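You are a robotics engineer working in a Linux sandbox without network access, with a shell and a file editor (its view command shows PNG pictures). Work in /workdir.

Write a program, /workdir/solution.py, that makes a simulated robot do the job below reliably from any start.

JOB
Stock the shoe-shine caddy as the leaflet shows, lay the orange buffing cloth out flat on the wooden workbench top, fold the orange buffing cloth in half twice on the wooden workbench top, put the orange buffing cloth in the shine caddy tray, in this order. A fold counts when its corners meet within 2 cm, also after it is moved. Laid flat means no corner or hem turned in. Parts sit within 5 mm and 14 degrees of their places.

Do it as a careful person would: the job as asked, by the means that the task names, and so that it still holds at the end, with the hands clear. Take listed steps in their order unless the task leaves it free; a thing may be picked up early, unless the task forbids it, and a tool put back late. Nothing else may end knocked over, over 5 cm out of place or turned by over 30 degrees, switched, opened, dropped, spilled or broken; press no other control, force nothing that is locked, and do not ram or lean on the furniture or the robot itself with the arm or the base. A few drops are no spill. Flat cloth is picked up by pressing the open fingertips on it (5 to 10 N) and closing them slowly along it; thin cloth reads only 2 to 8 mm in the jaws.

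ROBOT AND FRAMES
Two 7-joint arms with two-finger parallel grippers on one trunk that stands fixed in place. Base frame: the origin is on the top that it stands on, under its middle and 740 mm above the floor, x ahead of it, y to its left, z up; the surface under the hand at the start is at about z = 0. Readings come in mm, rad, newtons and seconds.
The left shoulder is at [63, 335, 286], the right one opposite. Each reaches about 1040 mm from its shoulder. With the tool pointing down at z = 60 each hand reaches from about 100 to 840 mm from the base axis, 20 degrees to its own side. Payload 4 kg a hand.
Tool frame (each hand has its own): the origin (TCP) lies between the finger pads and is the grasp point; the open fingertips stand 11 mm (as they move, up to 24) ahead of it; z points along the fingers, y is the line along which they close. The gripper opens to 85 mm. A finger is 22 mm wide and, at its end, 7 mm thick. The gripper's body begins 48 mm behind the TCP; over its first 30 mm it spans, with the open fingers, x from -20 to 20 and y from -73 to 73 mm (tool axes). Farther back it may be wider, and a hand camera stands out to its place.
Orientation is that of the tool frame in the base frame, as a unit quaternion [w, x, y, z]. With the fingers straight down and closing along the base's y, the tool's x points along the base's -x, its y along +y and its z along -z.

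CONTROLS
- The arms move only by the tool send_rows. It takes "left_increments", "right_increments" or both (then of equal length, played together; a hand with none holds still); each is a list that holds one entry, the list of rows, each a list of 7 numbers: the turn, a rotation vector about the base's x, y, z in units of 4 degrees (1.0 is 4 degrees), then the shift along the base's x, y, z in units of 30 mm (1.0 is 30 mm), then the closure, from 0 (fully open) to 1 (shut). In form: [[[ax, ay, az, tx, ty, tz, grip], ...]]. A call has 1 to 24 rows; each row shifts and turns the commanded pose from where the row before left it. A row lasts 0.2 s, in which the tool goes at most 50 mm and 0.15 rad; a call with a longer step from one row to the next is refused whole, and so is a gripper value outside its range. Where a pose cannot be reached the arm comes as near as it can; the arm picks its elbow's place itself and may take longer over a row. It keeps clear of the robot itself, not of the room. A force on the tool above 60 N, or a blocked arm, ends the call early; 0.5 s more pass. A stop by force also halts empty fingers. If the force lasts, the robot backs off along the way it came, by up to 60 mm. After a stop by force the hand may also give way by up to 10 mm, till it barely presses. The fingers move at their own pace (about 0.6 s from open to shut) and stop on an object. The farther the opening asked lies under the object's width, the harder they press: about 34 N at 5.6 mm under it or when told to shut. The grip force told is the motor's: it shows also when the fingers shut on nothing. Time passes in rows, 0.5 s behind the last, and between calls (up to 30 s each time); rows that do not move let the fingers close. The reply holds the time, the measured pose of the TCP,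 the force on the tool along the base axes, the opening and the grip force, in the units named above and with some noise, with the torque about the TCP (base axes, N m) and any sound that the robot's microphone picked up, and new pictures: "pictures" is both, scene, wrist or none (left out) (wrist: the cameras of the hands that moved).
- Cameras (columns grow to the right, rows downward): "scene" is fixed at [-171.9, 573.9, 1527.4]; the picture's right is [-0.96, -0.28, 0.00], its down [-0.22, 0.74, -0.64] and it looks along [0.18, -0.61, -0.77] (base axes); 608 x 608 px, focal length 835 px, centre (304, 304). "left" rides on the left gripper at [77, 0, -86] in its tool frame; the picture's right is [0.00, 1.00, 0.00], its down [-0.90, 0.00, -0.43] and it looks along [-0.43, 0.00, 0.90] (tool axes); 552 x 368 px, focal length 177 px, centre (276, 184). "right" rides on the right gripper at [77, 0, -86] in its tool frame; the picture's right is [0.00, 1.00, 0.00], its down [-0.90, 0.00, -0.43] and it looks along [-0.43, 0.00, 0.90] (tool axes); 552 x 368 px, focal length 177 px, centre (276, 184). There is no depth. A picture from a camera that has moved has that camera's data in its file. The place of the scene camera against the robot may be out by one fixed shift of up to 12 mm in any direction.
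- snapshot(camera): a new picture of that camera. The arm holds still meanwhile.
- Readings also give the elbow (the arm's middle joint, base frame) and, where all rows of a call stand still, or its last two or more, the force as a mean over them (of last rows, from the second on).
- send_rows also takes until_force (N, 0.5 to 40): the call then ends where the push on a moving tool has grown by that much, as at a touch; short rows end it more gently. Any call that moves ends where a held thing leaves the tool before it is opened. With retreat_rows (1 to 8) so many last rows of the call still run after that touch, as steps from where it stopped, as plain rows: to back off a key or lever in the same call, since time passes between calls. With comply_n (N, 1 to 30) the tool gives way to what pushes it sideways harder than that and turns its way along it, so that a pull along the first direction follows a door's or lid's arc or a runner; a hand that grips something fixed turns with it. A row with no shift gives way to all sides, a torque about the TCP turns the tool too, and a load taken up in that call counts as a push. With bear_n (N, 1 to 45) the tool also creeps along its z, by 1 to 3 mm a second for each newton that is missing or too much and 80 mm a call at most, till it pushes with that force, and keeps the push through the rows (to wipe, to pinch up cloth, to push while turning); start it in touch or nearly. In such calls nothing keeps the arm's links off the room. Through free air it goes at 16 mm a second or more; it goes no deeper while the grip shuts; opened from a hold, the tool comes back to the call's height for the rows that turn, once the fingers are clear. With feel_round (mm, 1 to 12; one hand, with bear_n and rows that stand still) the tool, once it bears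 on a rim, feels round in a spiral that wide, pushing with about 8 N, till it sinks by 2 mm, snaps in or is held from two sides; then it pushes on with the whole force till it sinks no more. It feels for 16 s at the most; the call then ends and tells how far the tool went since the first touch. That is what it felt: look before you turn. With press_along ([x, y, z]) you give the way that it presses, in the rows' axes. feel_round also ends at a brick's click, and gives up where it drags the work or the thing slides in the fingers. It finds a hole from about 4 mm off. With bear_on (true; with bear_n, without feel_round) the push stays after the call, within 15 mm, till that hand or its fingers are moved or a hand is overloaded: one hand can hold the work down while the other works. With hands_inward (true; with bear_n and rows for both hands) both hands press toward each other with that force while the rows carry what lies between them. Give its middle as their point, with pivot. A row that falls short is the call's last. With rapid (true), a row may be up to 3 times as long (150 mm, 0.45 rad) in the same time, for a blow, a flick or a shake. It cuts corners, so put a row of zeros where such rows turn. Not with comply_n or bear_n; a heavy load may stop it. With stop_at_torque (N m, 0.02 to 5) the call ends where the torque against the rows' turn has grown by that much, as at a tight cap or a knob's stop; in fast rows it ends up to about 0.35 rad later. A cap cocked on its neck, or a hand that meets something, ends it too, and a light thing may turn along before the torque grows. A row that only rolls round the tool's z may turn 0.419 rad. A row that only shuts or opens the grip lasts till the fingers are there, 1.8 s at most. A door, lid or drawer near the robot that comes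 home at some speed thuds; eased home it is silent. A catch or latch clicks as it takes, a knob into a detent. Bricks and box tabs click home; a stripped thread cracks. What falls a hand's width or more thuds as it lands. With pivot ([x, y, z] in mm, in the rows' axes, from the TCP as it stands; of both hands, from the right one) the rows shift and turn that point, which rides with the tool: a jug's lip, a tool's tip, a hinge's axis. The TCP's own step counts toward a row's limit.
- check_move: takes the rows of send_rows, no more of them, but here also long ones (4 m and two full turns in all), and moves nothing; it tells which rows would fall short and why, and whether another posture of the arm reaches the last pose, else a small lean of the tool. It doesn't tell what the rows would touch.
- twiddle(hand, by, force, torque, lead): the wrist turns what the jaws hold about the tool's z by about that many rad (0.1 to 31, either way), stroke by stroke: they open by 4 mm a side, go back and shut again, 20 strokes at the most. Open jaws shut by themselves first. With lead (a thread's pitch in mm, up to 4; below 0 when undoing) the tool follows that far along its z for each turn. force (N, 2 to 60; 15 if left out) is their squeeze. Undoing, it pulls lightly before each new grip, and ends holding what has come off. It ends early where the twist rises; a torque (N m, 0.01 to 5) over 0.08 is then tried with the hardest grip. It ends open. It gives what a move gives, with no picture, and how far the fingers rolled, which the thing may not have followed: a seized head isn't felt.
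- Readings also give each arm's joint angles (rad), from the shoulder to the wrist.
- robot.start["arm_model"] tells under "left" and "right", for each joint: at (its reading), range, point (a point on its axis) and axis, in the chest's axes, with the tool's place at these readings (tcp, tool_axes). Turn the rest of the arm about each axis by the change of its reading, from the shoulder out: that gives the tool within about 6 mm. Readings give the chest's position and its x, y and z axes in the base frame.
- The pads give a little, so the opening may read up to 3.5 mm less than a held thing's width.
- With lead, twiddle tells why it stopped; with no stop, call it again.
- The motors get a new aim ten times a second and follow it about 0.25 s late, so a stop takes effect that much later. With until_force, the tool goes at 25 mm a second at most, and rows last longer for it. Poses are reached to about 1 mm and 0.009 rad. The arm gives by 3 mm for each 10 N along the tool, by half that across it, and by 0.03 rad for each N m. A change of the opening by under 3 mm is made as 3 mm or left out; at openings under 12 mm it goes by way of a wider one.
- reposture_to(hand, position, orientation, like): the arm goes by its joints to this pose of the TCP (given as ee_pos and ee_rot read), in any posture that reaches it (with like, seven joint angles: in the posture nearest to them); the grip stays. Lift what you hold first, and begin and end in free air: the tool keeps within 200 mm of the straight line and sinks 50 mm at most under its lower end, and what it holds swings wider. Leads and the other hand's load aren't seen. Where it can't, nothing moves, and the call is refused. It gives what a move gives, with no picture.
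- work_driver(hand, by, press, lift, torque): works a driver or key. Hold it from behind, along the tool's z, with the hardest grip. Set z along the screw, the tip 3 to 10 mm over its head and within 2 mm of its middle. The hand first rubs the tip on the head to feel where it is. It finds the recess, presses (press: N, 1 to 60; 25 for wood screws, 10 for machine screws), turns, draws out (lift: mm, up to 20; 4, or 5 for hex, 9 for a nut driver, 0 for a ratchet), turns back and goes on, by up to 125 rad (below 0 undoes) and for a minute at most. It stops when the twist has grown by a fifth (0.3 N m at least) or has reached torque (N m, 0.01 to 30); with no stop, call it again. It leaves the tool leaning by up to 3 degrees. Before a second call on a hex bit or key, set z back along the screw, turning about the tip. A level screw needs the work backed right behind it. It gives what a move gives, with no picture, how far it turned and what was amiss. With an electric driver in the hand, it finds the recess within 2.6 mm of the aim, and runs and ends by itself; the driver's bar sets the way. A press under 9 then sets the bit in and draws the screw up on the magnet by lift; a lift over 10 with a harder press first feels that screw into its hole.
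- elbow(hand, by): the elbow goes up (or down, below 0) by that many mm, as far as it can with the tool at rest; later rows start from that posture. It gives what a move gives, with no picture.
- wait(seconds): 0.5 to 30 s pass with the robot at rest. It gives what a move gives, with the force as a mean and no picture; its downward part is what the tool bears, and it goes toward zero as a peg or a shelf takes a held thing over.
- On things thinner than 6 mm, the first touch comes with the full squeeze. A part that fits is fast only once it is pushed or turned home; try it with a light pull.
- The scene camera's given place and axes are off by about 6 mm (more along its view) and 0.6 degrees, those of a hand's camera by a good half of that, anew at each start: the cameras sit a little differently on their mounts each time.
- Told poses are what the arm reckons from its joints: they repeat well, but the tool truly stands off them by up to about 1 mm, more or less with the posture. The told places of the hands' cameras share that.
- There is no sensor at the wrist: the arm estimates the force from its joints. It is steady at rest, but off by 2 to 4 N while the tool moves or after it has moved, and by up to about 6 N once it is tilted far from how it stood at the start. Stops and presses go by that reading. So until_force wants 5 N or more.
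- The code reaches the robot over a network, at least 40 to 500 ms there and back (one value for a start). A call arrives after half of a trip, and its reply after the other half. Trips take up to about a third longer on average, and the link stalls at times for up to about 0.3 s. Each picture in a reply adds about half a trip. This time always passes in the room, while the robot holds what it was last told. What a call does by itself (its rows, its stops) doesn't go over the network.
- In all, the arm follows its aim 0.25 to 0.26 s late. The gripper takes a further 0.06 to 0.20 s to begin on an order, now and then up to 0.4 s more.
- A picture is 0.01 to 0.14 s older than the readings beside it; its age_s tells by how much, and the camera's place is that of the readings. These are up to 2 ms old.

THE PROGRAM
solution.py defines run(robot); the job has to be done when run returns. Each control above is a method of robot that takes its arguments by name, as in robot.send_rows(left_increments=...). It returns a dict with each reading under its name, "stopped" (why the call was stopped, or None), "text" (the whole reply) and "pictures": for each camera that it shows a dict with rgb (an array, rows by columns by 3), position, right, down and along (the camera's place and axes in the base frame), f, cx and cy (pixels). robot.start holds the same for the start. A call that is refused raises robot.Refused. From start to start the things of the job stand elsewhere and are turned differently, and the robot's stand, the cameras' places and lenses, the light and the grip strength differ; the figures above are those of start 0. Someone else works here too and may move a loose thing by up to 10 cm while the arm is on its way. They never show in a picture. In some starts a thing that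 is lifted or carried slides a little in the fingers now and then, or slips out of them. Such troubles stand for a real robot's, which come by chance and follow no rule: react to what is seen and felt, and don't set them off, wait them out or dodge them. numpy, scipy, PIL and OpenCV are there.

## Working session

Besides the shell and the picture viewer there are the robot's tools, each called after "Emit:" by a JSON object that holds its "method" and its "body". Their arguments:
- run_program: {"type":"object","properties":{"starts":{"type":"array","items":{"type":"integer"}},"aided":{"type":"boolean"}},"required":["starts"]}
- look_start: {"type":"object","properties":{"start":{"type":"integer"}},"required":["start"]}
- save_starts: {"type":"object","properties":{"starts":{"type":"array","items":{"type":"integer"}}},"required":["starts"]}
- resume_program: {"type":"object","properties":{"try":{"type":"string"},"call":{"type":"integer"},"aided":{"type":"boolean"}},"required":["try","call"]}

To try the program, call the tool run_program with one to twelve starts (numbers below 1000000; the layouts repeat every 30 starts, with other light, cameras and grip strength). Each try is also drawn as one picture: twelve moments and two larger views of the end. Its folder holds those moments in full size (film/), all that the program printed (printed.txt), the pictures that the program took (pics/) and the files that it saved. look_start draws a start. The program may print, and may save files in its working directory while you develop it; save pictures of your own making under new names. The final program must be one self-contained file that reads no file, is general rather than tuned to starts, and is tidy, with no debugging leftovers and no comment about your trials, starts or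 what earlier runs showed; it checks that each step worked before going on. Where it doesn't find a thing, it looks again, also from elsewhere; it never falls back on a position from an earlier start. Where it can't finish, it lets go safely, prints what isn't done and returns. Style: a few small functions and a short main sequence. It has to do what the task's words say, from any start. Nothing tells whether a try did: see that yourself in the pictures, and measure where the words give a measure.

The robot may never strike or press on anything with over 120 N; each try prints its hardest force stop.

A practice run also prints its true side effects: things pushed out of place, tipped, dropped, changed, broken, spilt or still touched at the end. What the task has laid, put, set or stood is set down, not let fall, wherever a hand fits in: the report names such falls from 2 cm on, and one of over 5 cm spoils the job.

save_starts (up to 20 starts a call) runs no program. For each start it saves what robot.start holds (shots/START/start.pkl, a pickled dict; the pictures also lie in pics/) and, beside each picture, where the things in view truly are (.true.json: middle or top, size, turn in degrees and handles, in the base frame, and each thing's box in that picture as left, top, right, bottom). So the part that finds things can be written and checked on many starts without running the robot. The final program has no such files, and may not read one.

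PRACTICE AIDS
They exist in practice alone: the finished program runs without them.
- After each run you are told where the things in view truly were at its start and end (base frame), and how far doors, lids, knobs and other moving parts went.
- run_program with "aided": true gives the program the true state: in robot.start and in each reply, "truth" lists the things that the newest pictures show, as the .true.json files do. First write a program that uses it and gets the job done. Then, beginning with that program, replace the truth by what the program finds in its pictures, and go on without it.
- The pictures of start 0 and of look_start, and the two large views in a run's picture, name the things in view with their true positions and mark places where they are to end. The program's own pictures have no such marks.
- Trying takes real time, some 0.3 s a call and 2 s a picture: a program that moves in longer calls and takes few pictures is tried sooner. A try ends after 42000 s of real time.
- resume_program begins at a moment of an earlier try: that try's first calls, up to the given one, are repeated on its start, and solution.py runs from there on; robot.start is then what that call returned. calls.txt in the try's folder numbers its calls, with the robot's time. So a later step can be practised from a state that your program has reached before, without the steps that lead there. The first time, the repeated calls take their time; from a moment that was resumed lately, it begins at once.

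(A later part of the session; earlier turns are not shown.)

```bash
cd /workdir
tail -18 runs/037_start14/moves.txt | cut -c1-140; grep -B3 -A3 -m1 "leant" runs/037_start23/moves.txt | cut -c1-190; ls runs/037_start23/film runs/037_start23/pics | head -40
```

```text
306 961.2 pinch_up<put_in_tray send   r[226.2, 53.0, 101.3] F[2, 2, 1] g56.2
307 962.9 pinch_up<put_in_tray send   r[225.2, 55.1, 25.8] F[0, 0, 2] g56.2
308 964.6 pinch_up<put_in_tray send {'bear_n': 8}  r[225.5, 55.3, 23.0] F[1, -1, 7] g56.2
309 969.6 pinch_up<put_in_tray send {'bear_n': 8}  r[226.2, 55.3, 27.3] F[2, 2, 8] g8.0
310 970.7 pinch_up<put_in_tray send   r[225.5, 53.9, 32.2] F[2, 1, -1] g7.6
#   carry t971 r lane [115, -535] -180 m 73 w 0 gaps [7.6] []
311 976.3 lay_down<put_in_tray send   r[308.1, -288.1, 220.6] F[-1, 2, -1] g7.6
312 979.4 lay_down<put_in_tray send   r[369.1, -535.1, 212.4] F[-1, 3, -1] g2.3
313 980.5 lay_down<put_in_tray send   r[370.4, -533.6, 211.0] F[-1, 2, -1] g2.3
314 982.4 lay_down<put_in_tray send   r[370.4, -533.7, 211.1] F[-1, 2, -1] g2.3
315 984.9 lay_down<put_in_tray send   r[290.3, -535.7, 167.0] F[4, 2, 0] g2.3
316 988.3 lay_down<put_in_tray send   r[115.3, -540.4, 51.0] F[4, 1, 4] g2.3
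317 990.0 let_go<lay_down send   r[115.0, -540.4, 50.2] F[1, 1, 0] g35.7
318 991.5 let_go<lay_down send   r[115.2, -540.3, 91.2] F[0, 1, 2] g35.7
319 993.6 let_go<lay_down send   r[114.0, -539.8, 309.6] F[-1, 1, 0] g35.7
320 1003.0 swing<tray_look repo   r[210.9, -565.3, 318.2] F[1, 2, 0] g35.7
321 1003.0 look<tray_look snap {'camera': 'right'} 
# 16 f3 t1003 share 0.44 sides [198, 198, 198, 198] blunt 17 rag 0 | open 0.31 top 62 [[-37, 192, 1], [-41, 176, 2], [36, 58, 19], [61, 97, 
35 94.5 pinch_up<flatten send   l[214.3, 168.7, 37.3] F[0, 1, -2] g3.1 r[236.5, -108.1, 35.7] F[0, 2, 0] g2.1
#   carry t94 lr lane [326, 6] 45 m 580 w 3.9 gaps [3.1, 2.1] []
36 100.7 lay_down<flatten send   l[81.7, -24.5, 332.2] F[0, 1, 0] g3.1 r[187.4, -233.8, 329.8] F[2, 1, 1] g2.1
#   ! 102.9 the right upper arm leant on something, up to 4 N
37 102.9 lay_down<flatten send   l[-24.0, -174.7, 321.6] F[-1, 1, 0] g3.1 r[145.9, -337.0, 322.1] F[4, 5, 3] g2.1
#   ! 106.6 the right upper arm leant on something, up to 4 N
38 106.6 tauten<lay_down send {'until_force': 7}  l[-44.3, -155.8, 321.6] F[0, -1, 0] g3.1 r[165.1, -356.7, 321.3] F[0, 1, 1] g2.1
runs/037_start23/film:
00_0s.png
01_28s.png
02_56s.png
03_93s.png
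04_116s.png
05_148s.png
06_179s.png
07_225s.png
08_268s.png
09_337s.png
10_402s.png
11_459s.png

runs/037_start23/pics:
000_left.json
000_left.png
000_right.json
000_right.png
000_scene.json
000_scene.png
004_left.json
004_left.png
007_right.json
007_right.png
009_right.json
009_right.png
011_right.json
011_right.png
034_right.json
034_right.png
063_right.json
063_right.png
065_right.json
065_right.png
091_right.json
091_right.png
093_right.json
093_right.png
118_right.json
```

View /workdir/runs/037_start23/film.png

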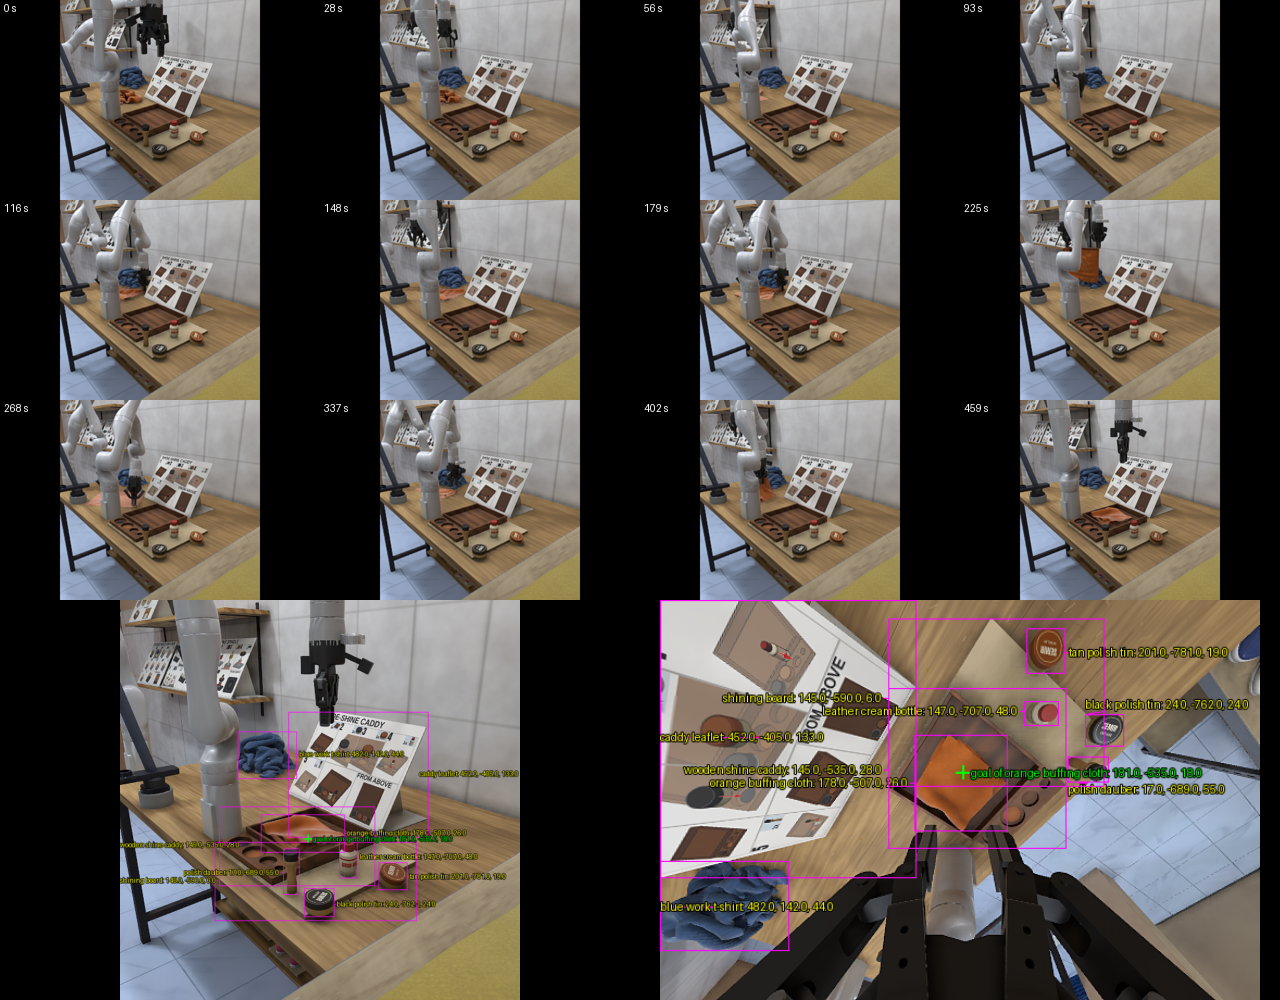

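```bash
cd /workdir; ls dev; wc -l dev/*.py; cat dev/p0_head.py dev/p1_view.py
```

```text
base.py
e1.py
e2.py
e3.py
e4.py
e5.py
e6.py
e7.py
e8.py
e9.py
ex.sh
free.py
kin.py
last.sh
maps.py
mk.sh
mkc.sh
mock.py
mont.py
montage.py
mounts.pkl
old_p5.py
old_p5b.py
p0_head.py
p1_view.py
p2_arm.py
p5_cloth.py
rect.py
res.sh
s1.py
t_cal.py
t_leaf.py
t_m.py
t_m2.py
t_mast.py
t_mock.py
t_plan.py
t_plan2.py
t_post.py
t_prof.py
tops.py
x_flat.py
x_fold.py
x_pin.py
x_res.py
x_run.py
x_s0.py
x_truth.py
   118 dev/base.py
    19 dev/e1.py
    14 dev/e2.py
    15 dev/e3.py
     6 dev/e4.py
    15 dev/e5.py
    62 dev/e6.py
    19 dev/e7.py
    16 dev/e8.py
     4 dev/e9.py
    29 dev/free.py
    26 dev/kin.py
    21 dev/maps.py
    38 dev/mock.py
    15 dev/mont.py
    19 dev/montage.py
   293 dev/old_p5.py
   276 dev/old_p5b.py
    17 dev/p0_head.py
   164 dev/p1_view.py
   203 dev/p2_arm.py
   504 dev/p5_cloth.py
     9 dev/rect.py
    32 dev/s1.py
    33 dev/t_cal.py
    15 dev/t_leaf.py
     8 dev/t_m.py
    15 dev/t_m2.py
    15 dev/t_mast.py
    15 dev/t_mock.py
    13 dev/t_plan.py
    16 dev/t_plan2.py
    11 dev/t_post.py
    25 dev/t_prof.py
    14 dev/tops.py
    56 dev/x_flat.py
   156 dev/x_fold.py
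    21 dev/x_pin.py
    10 dev/x_res.py
    39 dev/x_run.py
     2 dev/x_s0.py
    65 dev/x_truth.py
  2463 total
"""Stocks the shoe-shine caddy, then lays the buffing cloth flat, folds it twice and puts it in the tray.

Lengths are in mm and angles in rad, in the robot's base frame unless a name says otherwise.
"""
from itertools import combinations, product

import cv2
import numpy as np
from scipy import ndimage
from scipy.spatial.transform import Rotation

UP = np.array([0.0, 0.0, 1.0])
EDGE_STRENGTH = 0.5
OPEN = 85.0
UPPER_ARM, FOREARM, HAND = 421.0, 314.0, 310.0


# ---------------------------------------------------------------- geometry and pictures

def unit(v):
    v = np.asarray(v, float)
    return v / np.maximum(np.linalg.norm(v, axis=-1, keepdims=True), 1e-9)


def dot(a, b):
    return (a * b).sum(-1)


def arccos(value):
    return np.arccos(np.clip(value, -1, 1))


def wrapped(angle):
    return (angle + np.pi) % (2 * np.pi) - np.pi


def times(lengths, vectors):
    return np.asarray(lengths, float)[..., None] * vectors


def turn(rotvec):
    shape = np.shape(rotvec)
    return Rotation.from_rotvec(np.reshape(rotvec, (-1, 3))).as_matrix().reshape(shape + (3,))


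def between(a, b):
    """The turn from axes a to axes b, as a rotation vector."""
    return Rotation.from_matrix(b @ a.T).as_rotvec()


def heading(angle):
    return np.stack([np.cos(angle), np.sin(angle), np.zeros(np.shape(angle))], -1)


def bearing(v):
    return np.arctan2(v[..., 1], v[..., 0])


def at_height(point, z):
    return np.array([point[0], point[1], z], float)


class Frame:
    """A place on the bench: an origin and a turn about the vertical."""

    def __init__(self, x, y, yaw):
        self.origin, self.yaw, self.axes = np.array([x, y, 0.0]), yaw, turn(UP * yaw)

    def world(self, local):
        return np.asarray(local, float) @ self.axes.T + self.origin

    def local(self, world):
        return (np.asarray(world, float) - self.origin) @ self.axes


class View:
    """A picture and its camera; mount is the camera's shift and turn against its told place."""

    def __init__(self, picture, mount=np.zeros(6)):
        told = np.array([picture['right'], picture['down'], picture['along']], float)
        self.picture, self.f = picture, picture['f']
        self.rgb = picture['rgb']
        self.middle = np.array([picture['cx'], picture['cy']]) - 0.5
        self.axes = turn(mount[3:]) @ told
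        self.eye = picture['position'] + mount[:3] @ told

    def project(self, points):
        d = (np.asarray(points, float) - self.eye) @ self.axes.T
        return self.middle + self.f * d[..., :2] / np.maximum(d[..., 2:], 1.0)

    def ray(self, pixel):
        d = (np.asarray(pixel, float) - self.middle) / self.f
        return unit(d @ self.axes[:2] + self.axes[2])

    def on_level(self, pixel, z):
        ray = self.ray(pixel)
        return self.eye + ray * (z - self.eye[2]) / np.minimum(ray[..., 2:], -1e-3)


def sample(image, pixels):
    """The image's values at the pixels (any array of column, row pairs); zero outside it."""
    flat = np.asarray(pixels, np.float32).reshape(-1, 2)
    padded = np.resize(flat, (len(flat) // 1024 + 1, 1024, 2))
    values = cv2.remap(image, padded, None, cv2.INTER_LINEAR)
    return values.reshape(-1, *image.shape[2:])[:len(flat)].reshape(pixels.shape[:-1] + image.shape[2:])


def line(a, b, count):
    """Points along a straight edge, each with its direction."""
    a, b = np.array(a, float), np.array(b, float)
    share = (np.arange(count)[:, None] + 0.5) / count
    return np.stack([a + share * (b - a), np.tile(unit(b - a), (count, 1))], 1)


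def circle(centre, radius, count):
    """Points round a level circle, each with its direction."""
    angle = np.arange(count) * 2 * np.pi / count
    out = np.stack([np.cos(angle), np.sin(angle), 0 * angle], 1)
    return np.stack([centre + radius * out, np.cross(UP, out)], 1)


def placed(edges, axes, origin):
    moved = edges @ axes.T
    moved[:, 0] += origin
    return moved


def nearest_edges(image, pixels, normals, reach):
    """How far along each normal the clearest edge lies, and how strong it is."""
    steps = np.arange(-reach - 1, reach + 1.01, 0.5)
    along = normals[:, ::-1] * [1, -1]
    lines = pixels[:, None] + steps[:, None] * normals[:, None]
    profile = sum(sample(image, lines + side * along[:, None]) for side in (-1, 0, 1)) / 3
    slope = np.linalg.norm(profile[:, 2:] - profile[:, :-2], axis=-1)
    peak = (slope[:, 1:-1] >= slope[:, :-2]) & (slope[:, 1:-1] >= slope[:, 2:])
    merit = slope[:, 1:-1] * peak * np.exp(-0.7 * (steps[2:-2] / reach) ** 2)
    rows, best = np.arange(len(pixels)), merit.argmax(1) + 1
    before, top, after = slope[rows, best - 1], slope[rows, best], slope[rows, best + 1]
    shift = np.clip(0.25 * (before - after) / np.minimum(before - 2 * top + after, -1e-6), -0.5, 0.5)
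    return steps[best + 1] + shift, top * (merit.max(1) > 0)


def fit_edges(outline, guess, spread, images, reaches):
    """Moves a model till its outline lies on the edges in the images.

    outline(x) gives, for each image, the pixels of the edge points and of their neighbours along
    the edge, and which of them can be seen. Returns x and the share of the outline that is borne out.
    """
    guess, spread = np.array(guess, float), np.array(spread, float)
    x = guess.copy()
    for reach in reaches:
        drawn = outline(x)
        normals = [unit(ends[:, 1] - ends[:, 0])[:, ::-1] * [1, -1] for ends, _ in drawn]
        found = [nearest_edges(image, ends[:, 0], normal, reach)
                 for image, (ends, _), normal in zip(images, drawn, normals)]
        offset, strength = np.concatenate(found, axis=1)
        seen, normals = np.concatenate([seen for _, seen in drawn]), np.concatenate(normals)

        def across(state):
            return (np.concatenate([ends[:, 0] for ends, _ in outline(state)]) * normals).sum(1)

        now = across(x)
        slopes = np.stack([(across(x + 0.01 * step) - now) / 0.01 for step in np.diag(spread)], 1)
        trust, step = seen * np.clip(strength / EDGE_STRENGTH, 0, 1) ** 2, np.zeros(len(x))
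        for _ in range(5):
            weight = trust / (1 + ((offset - slopes @ step) / (0.25 * reach)) ** 2)
            step = np.linalg.solve(slopes.T @ (slopes * weight[:, None]) + 4 * np.eye(len(x)),
                                   slopes.T @ (weight * offset) - 4 * (x - guess) / spread)
        x = x + step * spread
    agreed = trust * np.exp(-(offset - slopes @ step) ** 2)
    return x, agreed.sum() / max(seen.sum(), 1)


def drawn_in(view, edges):
    return view.project(np.stack([edges[:, 0], edges[:, 0] + edges[:, 1]], 1))


def edge_image(rgb):
    """A smoothed picture in which edges in the shade count nearly as much as those in the light."""
    return cv2.GaussianBlur(np.sqrt(rgb.astype(np.float32) + 10), (0, 0), 0.6)
```

```bash
cd /workdir; cat dev/p2_arm.py
```

```text
# ---------------------------------------------------------------- arms

LEANS = np.r_[[0 * UP], 0.22 * heading(np.arange(6) * np.pi / 3), 0.46 * heading((np.arange(8) + 0.5) * np.pi / 4)]


class Unfinished(Exception):
    """A step of the job could not be done."""


def pointing(yaw, pitch=0.0):
    """Tool axes with the fingers down and the camera behind them as seen along yaw.

    A pitch above zero swings the fingers away from the camera's side.
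    """
    return turn(times(yaw, UP)) @ turn(times(pitch, [0, -1, 0])) @ np.diag([-1.0, 1.0, -1.0])


def tip_ahead(gap):
    """How far the fingertips stand ahead of the TCP."""
    return 24 - 13 * (gap / OPEN) ** 2.4


def hand_balls(gap):
    """Balls (x, y, z, radius in the tool frame) that fill the hand."""
    finger = [(x, 3.5, z, 3.7) for x in (-7.5, 7.5) for z in (-3.7, -15)]
    finger += [(0, 7, -33, 12), (0, 13, -50, 15), (0, 11, -73, 20)]
    fingers = [(x, side * (gap / 2 + y), tip_ahead(gap) + z, r) for x, y, z, r in finger for side in (-1, 1)]
    body = [(0, 0, -88, 40), (0, 0, -130, 43), (0, 0, -190, 48), (0, 0, -250, 48), (0, 0, -HAND, 56), (50, 0, -105, 18),
            (86, 0, -102, 26), (52, 26, -165, 27), (52, -26, -165, 27), (-48, 0, -118, 20)]
    return np.array(fingers + body, float)


class Hand:
    """One arm, with its latest readings. Methods that take a pose also take arrays of poses."""

    def __init__(self, robot, side):
        model = robot.start['arm_model'][side]
        self.robot, self.side, self.sense = robot, side, model['axis'][0][2]
        self.shoulder = robot.start['chest position'] + at_height(model['point'][0], 0)
        self.mount = np.zeros(6)
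        self.read(robot.start)
        self.opening = OPEN

    def read(self, reply):
        self.pos = np.array(reply[self.side + '_ee_pos'], float)
        self.rot = Rotation.from_quat(np.roll(reply[self.side + '_ee_rot'], -1)).as_matrix()
        self.gap, self.force = reply[self.side + '_finger_gap'], np.array(reply[self.side + '_contact_force'], float)

    def look(self):
        return View(self.robot.snapshot(camera=self.side)['pictures'][self.side], self.mount)

    def posture(self, pos, rot):
        """The elbow, the joint angles and the room left to the arm's limits, with the elbow at its highest."""
        out = pos - HAND * rot[..., 2] - self.shoulder
        span, azimuth = np.linalg.norm(out, axis=-1), bearing(out)
        shoulder = arccos(out[..., 2] / span) - arccos((UPPER_ARM ** 2 + span ** 2 - FOREARM ** 2) / (2 * UPPER_ARM * span))
        upper = times(np.sin(shoulder), heading(azimuth)) + times(np.cos(shoulder), UP)
        fore, across = unit(out - UPPER_ARM * upper), heading(azimuth + np.pi / 2)
        hinge = np.cross(fore, rot[..., 2])
        swivel = np.arctan2(dot(hinge, np.cross(across, fore)), dot(hinge, across))
        bend, twist = arccos(dot(fore, rot[..., 2])), np.arctan2(dot(hinge, rot[..., 0]), -dot(hinge, rot[..., 1]))
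        inward, sideways = bend * np.cos(swivel), bend * np.sin(swivel)
        sideways = np.sign(sideways) * np.maximum(abs(sideways) - 0.3, 0)  # the elbow takes up a small sideways bend
        flip = np.where(-inward > abs(sideways), -1, 1)
        roll = np.arctan2(flip * sideways, flip * inward)
        twist = wrapped(twist + swivel - roll)
        angles = np.minimum(2.04 - bend, 3.05 - abs(twist))
        joints = [azimuth, shoulder, 0 * span, arccos(dot(upper, fore)), roll, flip * bend, twist]
        return self.shoulder + UPPER_ARM * upper, np.stack(joints, -1), np.min([span - 243, 730 - span, 150 * angles], axis=0)

    def balls(self, pos, rot, gap):
        """The centres and the radii of balls that fill the hand and the arm."""
        hand, elbow, wrist = hand_balls(gap), self.posture(pos, rot)[0], pos - HAND * rot[..., 2]
        arm = [wrist + k / 4 * (elbow - wrist) for k in (1, 2, 3, 4)] + [elbow + k / 5 * (self.shoulder - elbow) for k in (1, 2, 3)]
        centres = hand[:, :3] @ np.swapaxes(rot, -1, -2) + pos[..., None, :]
        return np.concatenate([centres, np.stack(arm, -2)], -2), np.r_[hand[:, 3], [56] * len(arm)]

    def room(self, pos, rot, gap, solids):
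        """The least room that a pose leaves, to the arm's limits or to the solids."""
        return np.minimum(self.posture(pos, rot)[2], clearance(*self.balls(pos, rot, gap), solids))

    def eased(self, point, rot, solids, ahead=0.0, gap=OPEN):
        """The pose that puts the place so far ahead of the TCP on the point, leant to gain room; and that room."""
        rots = turn(LEANS) @ rot[..., None, :, :]
        room = self.room(point[..., None, :] - ahead * rots[..., 2], rots, gap, solids)
        best = (np.minimum(room, 25) - 20 * np.linalg.norm(LEANS, axis=1)).argmax(-1)[..., None]
        rot = np.take_along_axis(rots, best[..., None, None], -3)[..., 0, :, :]
        return point - ahead * rot[..., 2], rot, np.take_along_axis(room, best, -1)[..., 0]

    def way(self, start, goal, shares):
        """Poses on the straight way; the turn about the vertical goes the way round that the wrist can follow."""
        ends = []
        for pos, rot in (start, goal):
            lean = unit(np.cross(-UP, rot[:, 2])) * arccos(-rot[2, 2])
            about = np.pi + self.posture(pos, rot)[1][[0, 6]].sum()
            ends.append(np.r_[pos, lean, about + wrapped(bearing(-turn(-lean) @ rot[:, 0]) - about)])
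        states = ends[0] + np.outer(shares, ends[1] - ends[0])
        return list(zip(states[:, :3], turn(states[:, 3:6]) @ pointing(states[:, 6])))


def rows_for(paths, openings):
    return {hand.side + '_increments': [[
        [*np.degrees(between(a[1], b[1])) / 4, *(b[0] - a[0]) / 30, float(np.clip(1 - opening / OPEN, 0, 1))]
        for a, b, opening in zip([(hand.pos, hand.rot)] + path, path, openings[hand])]] for hand, path in paths.items()}


def send(paths, openings, **options):
    """Plays one pose and one opening a row. Returns False if the hands did not get to the end."""
    hands = list(paths)
    for first in range(0, len(paths[hands[0]]), 24):
        part, opening = ({hand: rows[hand][first:first + 24] for hand in hands} for rows in (paths, openings))
        reply = hands[0].robot.send_rows(**rows_for(part, opening), **options)
        for hand in hands:
            hand.read(reply)
            hand.opening = opening[hand][-1]
        if reply['stopped'] or any(np.linalg.norm(hand.pos - part[hand][-1][0]) > 12
                                   or np.linalg.norm(between(hand.rot, part[hand][-1][1])) > 0.09 for hand in hands):
            return False
    return True


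def paths_through(goals, step, angle):
    paths = {hand: [(hand.pos, hand.rot)] for hand in goals[0]}
    for goal in goals:
        rows = 1
        for hand, path in paths.items():
            fine = hand.way(path[-1], goal[hand], np.linspace(0, 1, 11))
            rows = max(rows, np.linalg.norm(fine[-1][0] - fine[0][0]) / step,
                       10 * max(np.linalg.norm(between(a[1], b[1])) for a, b in zip(fine, fine[1:])) / angle)
        for hand, path in paths.items():
            path += hand.way(path[-1], goal[hand], np.linspace(0, 1, int(np.ceil(rows)) + 1)[1:])
    return {hand: path[1:] for hand, path in paths.items()}


def move(*goals, step=42, **options):
    """Takes the hands through the goals, each a dict of hand to pose. Returns whether they got there."""
    paths = paths_through(goals, step, 0.125)
    return send(paths, {hand: [hand.opening] * len(path) for hand, path in paths.items()}, **options)


def can_move(*goals):
    paths = paths_through(goals, 1000, 1.5)
    robot = next(iter(paths)).robot
    try:
        reply = robot.check_move(**rows_for(paths, {hand: [hand.opening] * len(path) for hand, path in paths.items()}))
    except robot.Refused:
        return False
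    return 'would fall short' not in reply['text']


def grip(hands, opening, rows=1, **options):
    """Brings the fingers to an opening, with the hands at rest."""
    return send({hand: [(hand.pos, hand.rot)] * rows for hand in hands},
                {hand: np.linspace(hand.opening, opening, rows + 1)[1:] for hand in hands}, **options)


def shift(hands, by, **options):
    return move({hand: (hand.pos + by, hand.rot) for hand in hands}, **options)


def swing(hand, pos, rot):
    """Goes to a pose high over the bench and takes up the posture with the elbow at its highest."""
    like = hand.posture(pos, rot)[1] * np.where(np.arange(7) % 2, 1, hand.sense)
    try:
        hand.read(hand.robot.reposture_to(hand=hand.side, position=pos.tolist(), like=like.tolist(),
                                          orientation=np.roll(Rotation.from_matrix(rot).as_quat(), 1).tolist()))
    except hand.robot.Refused:
        return move({hand: (pos, rot)})
    return np.linalg.norm(hand.pos - pos) < 6


class Solid:
    """A box, or a cylinder about its own z whose half sizes are (radius, 0, half its length)."""

    def __init__(self, centre, half, axes=np.eye(3)):
        self.centre, self.half, self.axes = np.array(centre, float), np.array(half, float), axes

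    def distance(self, points):
        x, y, z = np.abs(np.tensordot(self.axes, points - self.centre, (0, -1)))
        x, y = (np.hypot(x, y), 0 * y - 1e3) if self.half[1] == 0 else (x, y)
        x, y, z = x - self.half[0], y - self.half[1], z - self.half[2]
        outside = np.sqrt(np.maximum(x, 0) ** 2 + np.maximum(y, 0) ** 2 + np.maximum(z, 0) ** 2)
        return outside + np.minimum(np.maximum(np.maximum(x, y), z), 0)


def clearance(centres, radii, solids):
    return np.min([(solid.distance(centres) - radii).min(-1) for solid in solids], axis=0)


def apart(a, b):
    """The room between two arms, each given by its balls."""
    (centres_a, radii_a), (centres_b, radii_b) = ((centres[..., radii > 10, :], radii[radii > 10]) for centres, radii in (a, b))
    distance = np.linalg.norm(centres_a[..., None, :] - centres_b[..., None, :, :], axis=-1)
    return (distance - radii_a[:, None] - radii_b).min((-1, -2))


def robot_solids(hands):
    """The mast between the arms, and the arms' pedestals."""
    mast = [Solid([0, 0, 48], [50, 0, 48]), Solid([-18, 0, 106], [88, 30, 16]),
            Solid([-106, 0, 500], [20, 0, 410], turn([0, -0.265, 0]))]
    return mast + [Solid(at_height(hand.shoulder, 170), [48, 0, 170]) for hand in hands]
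```

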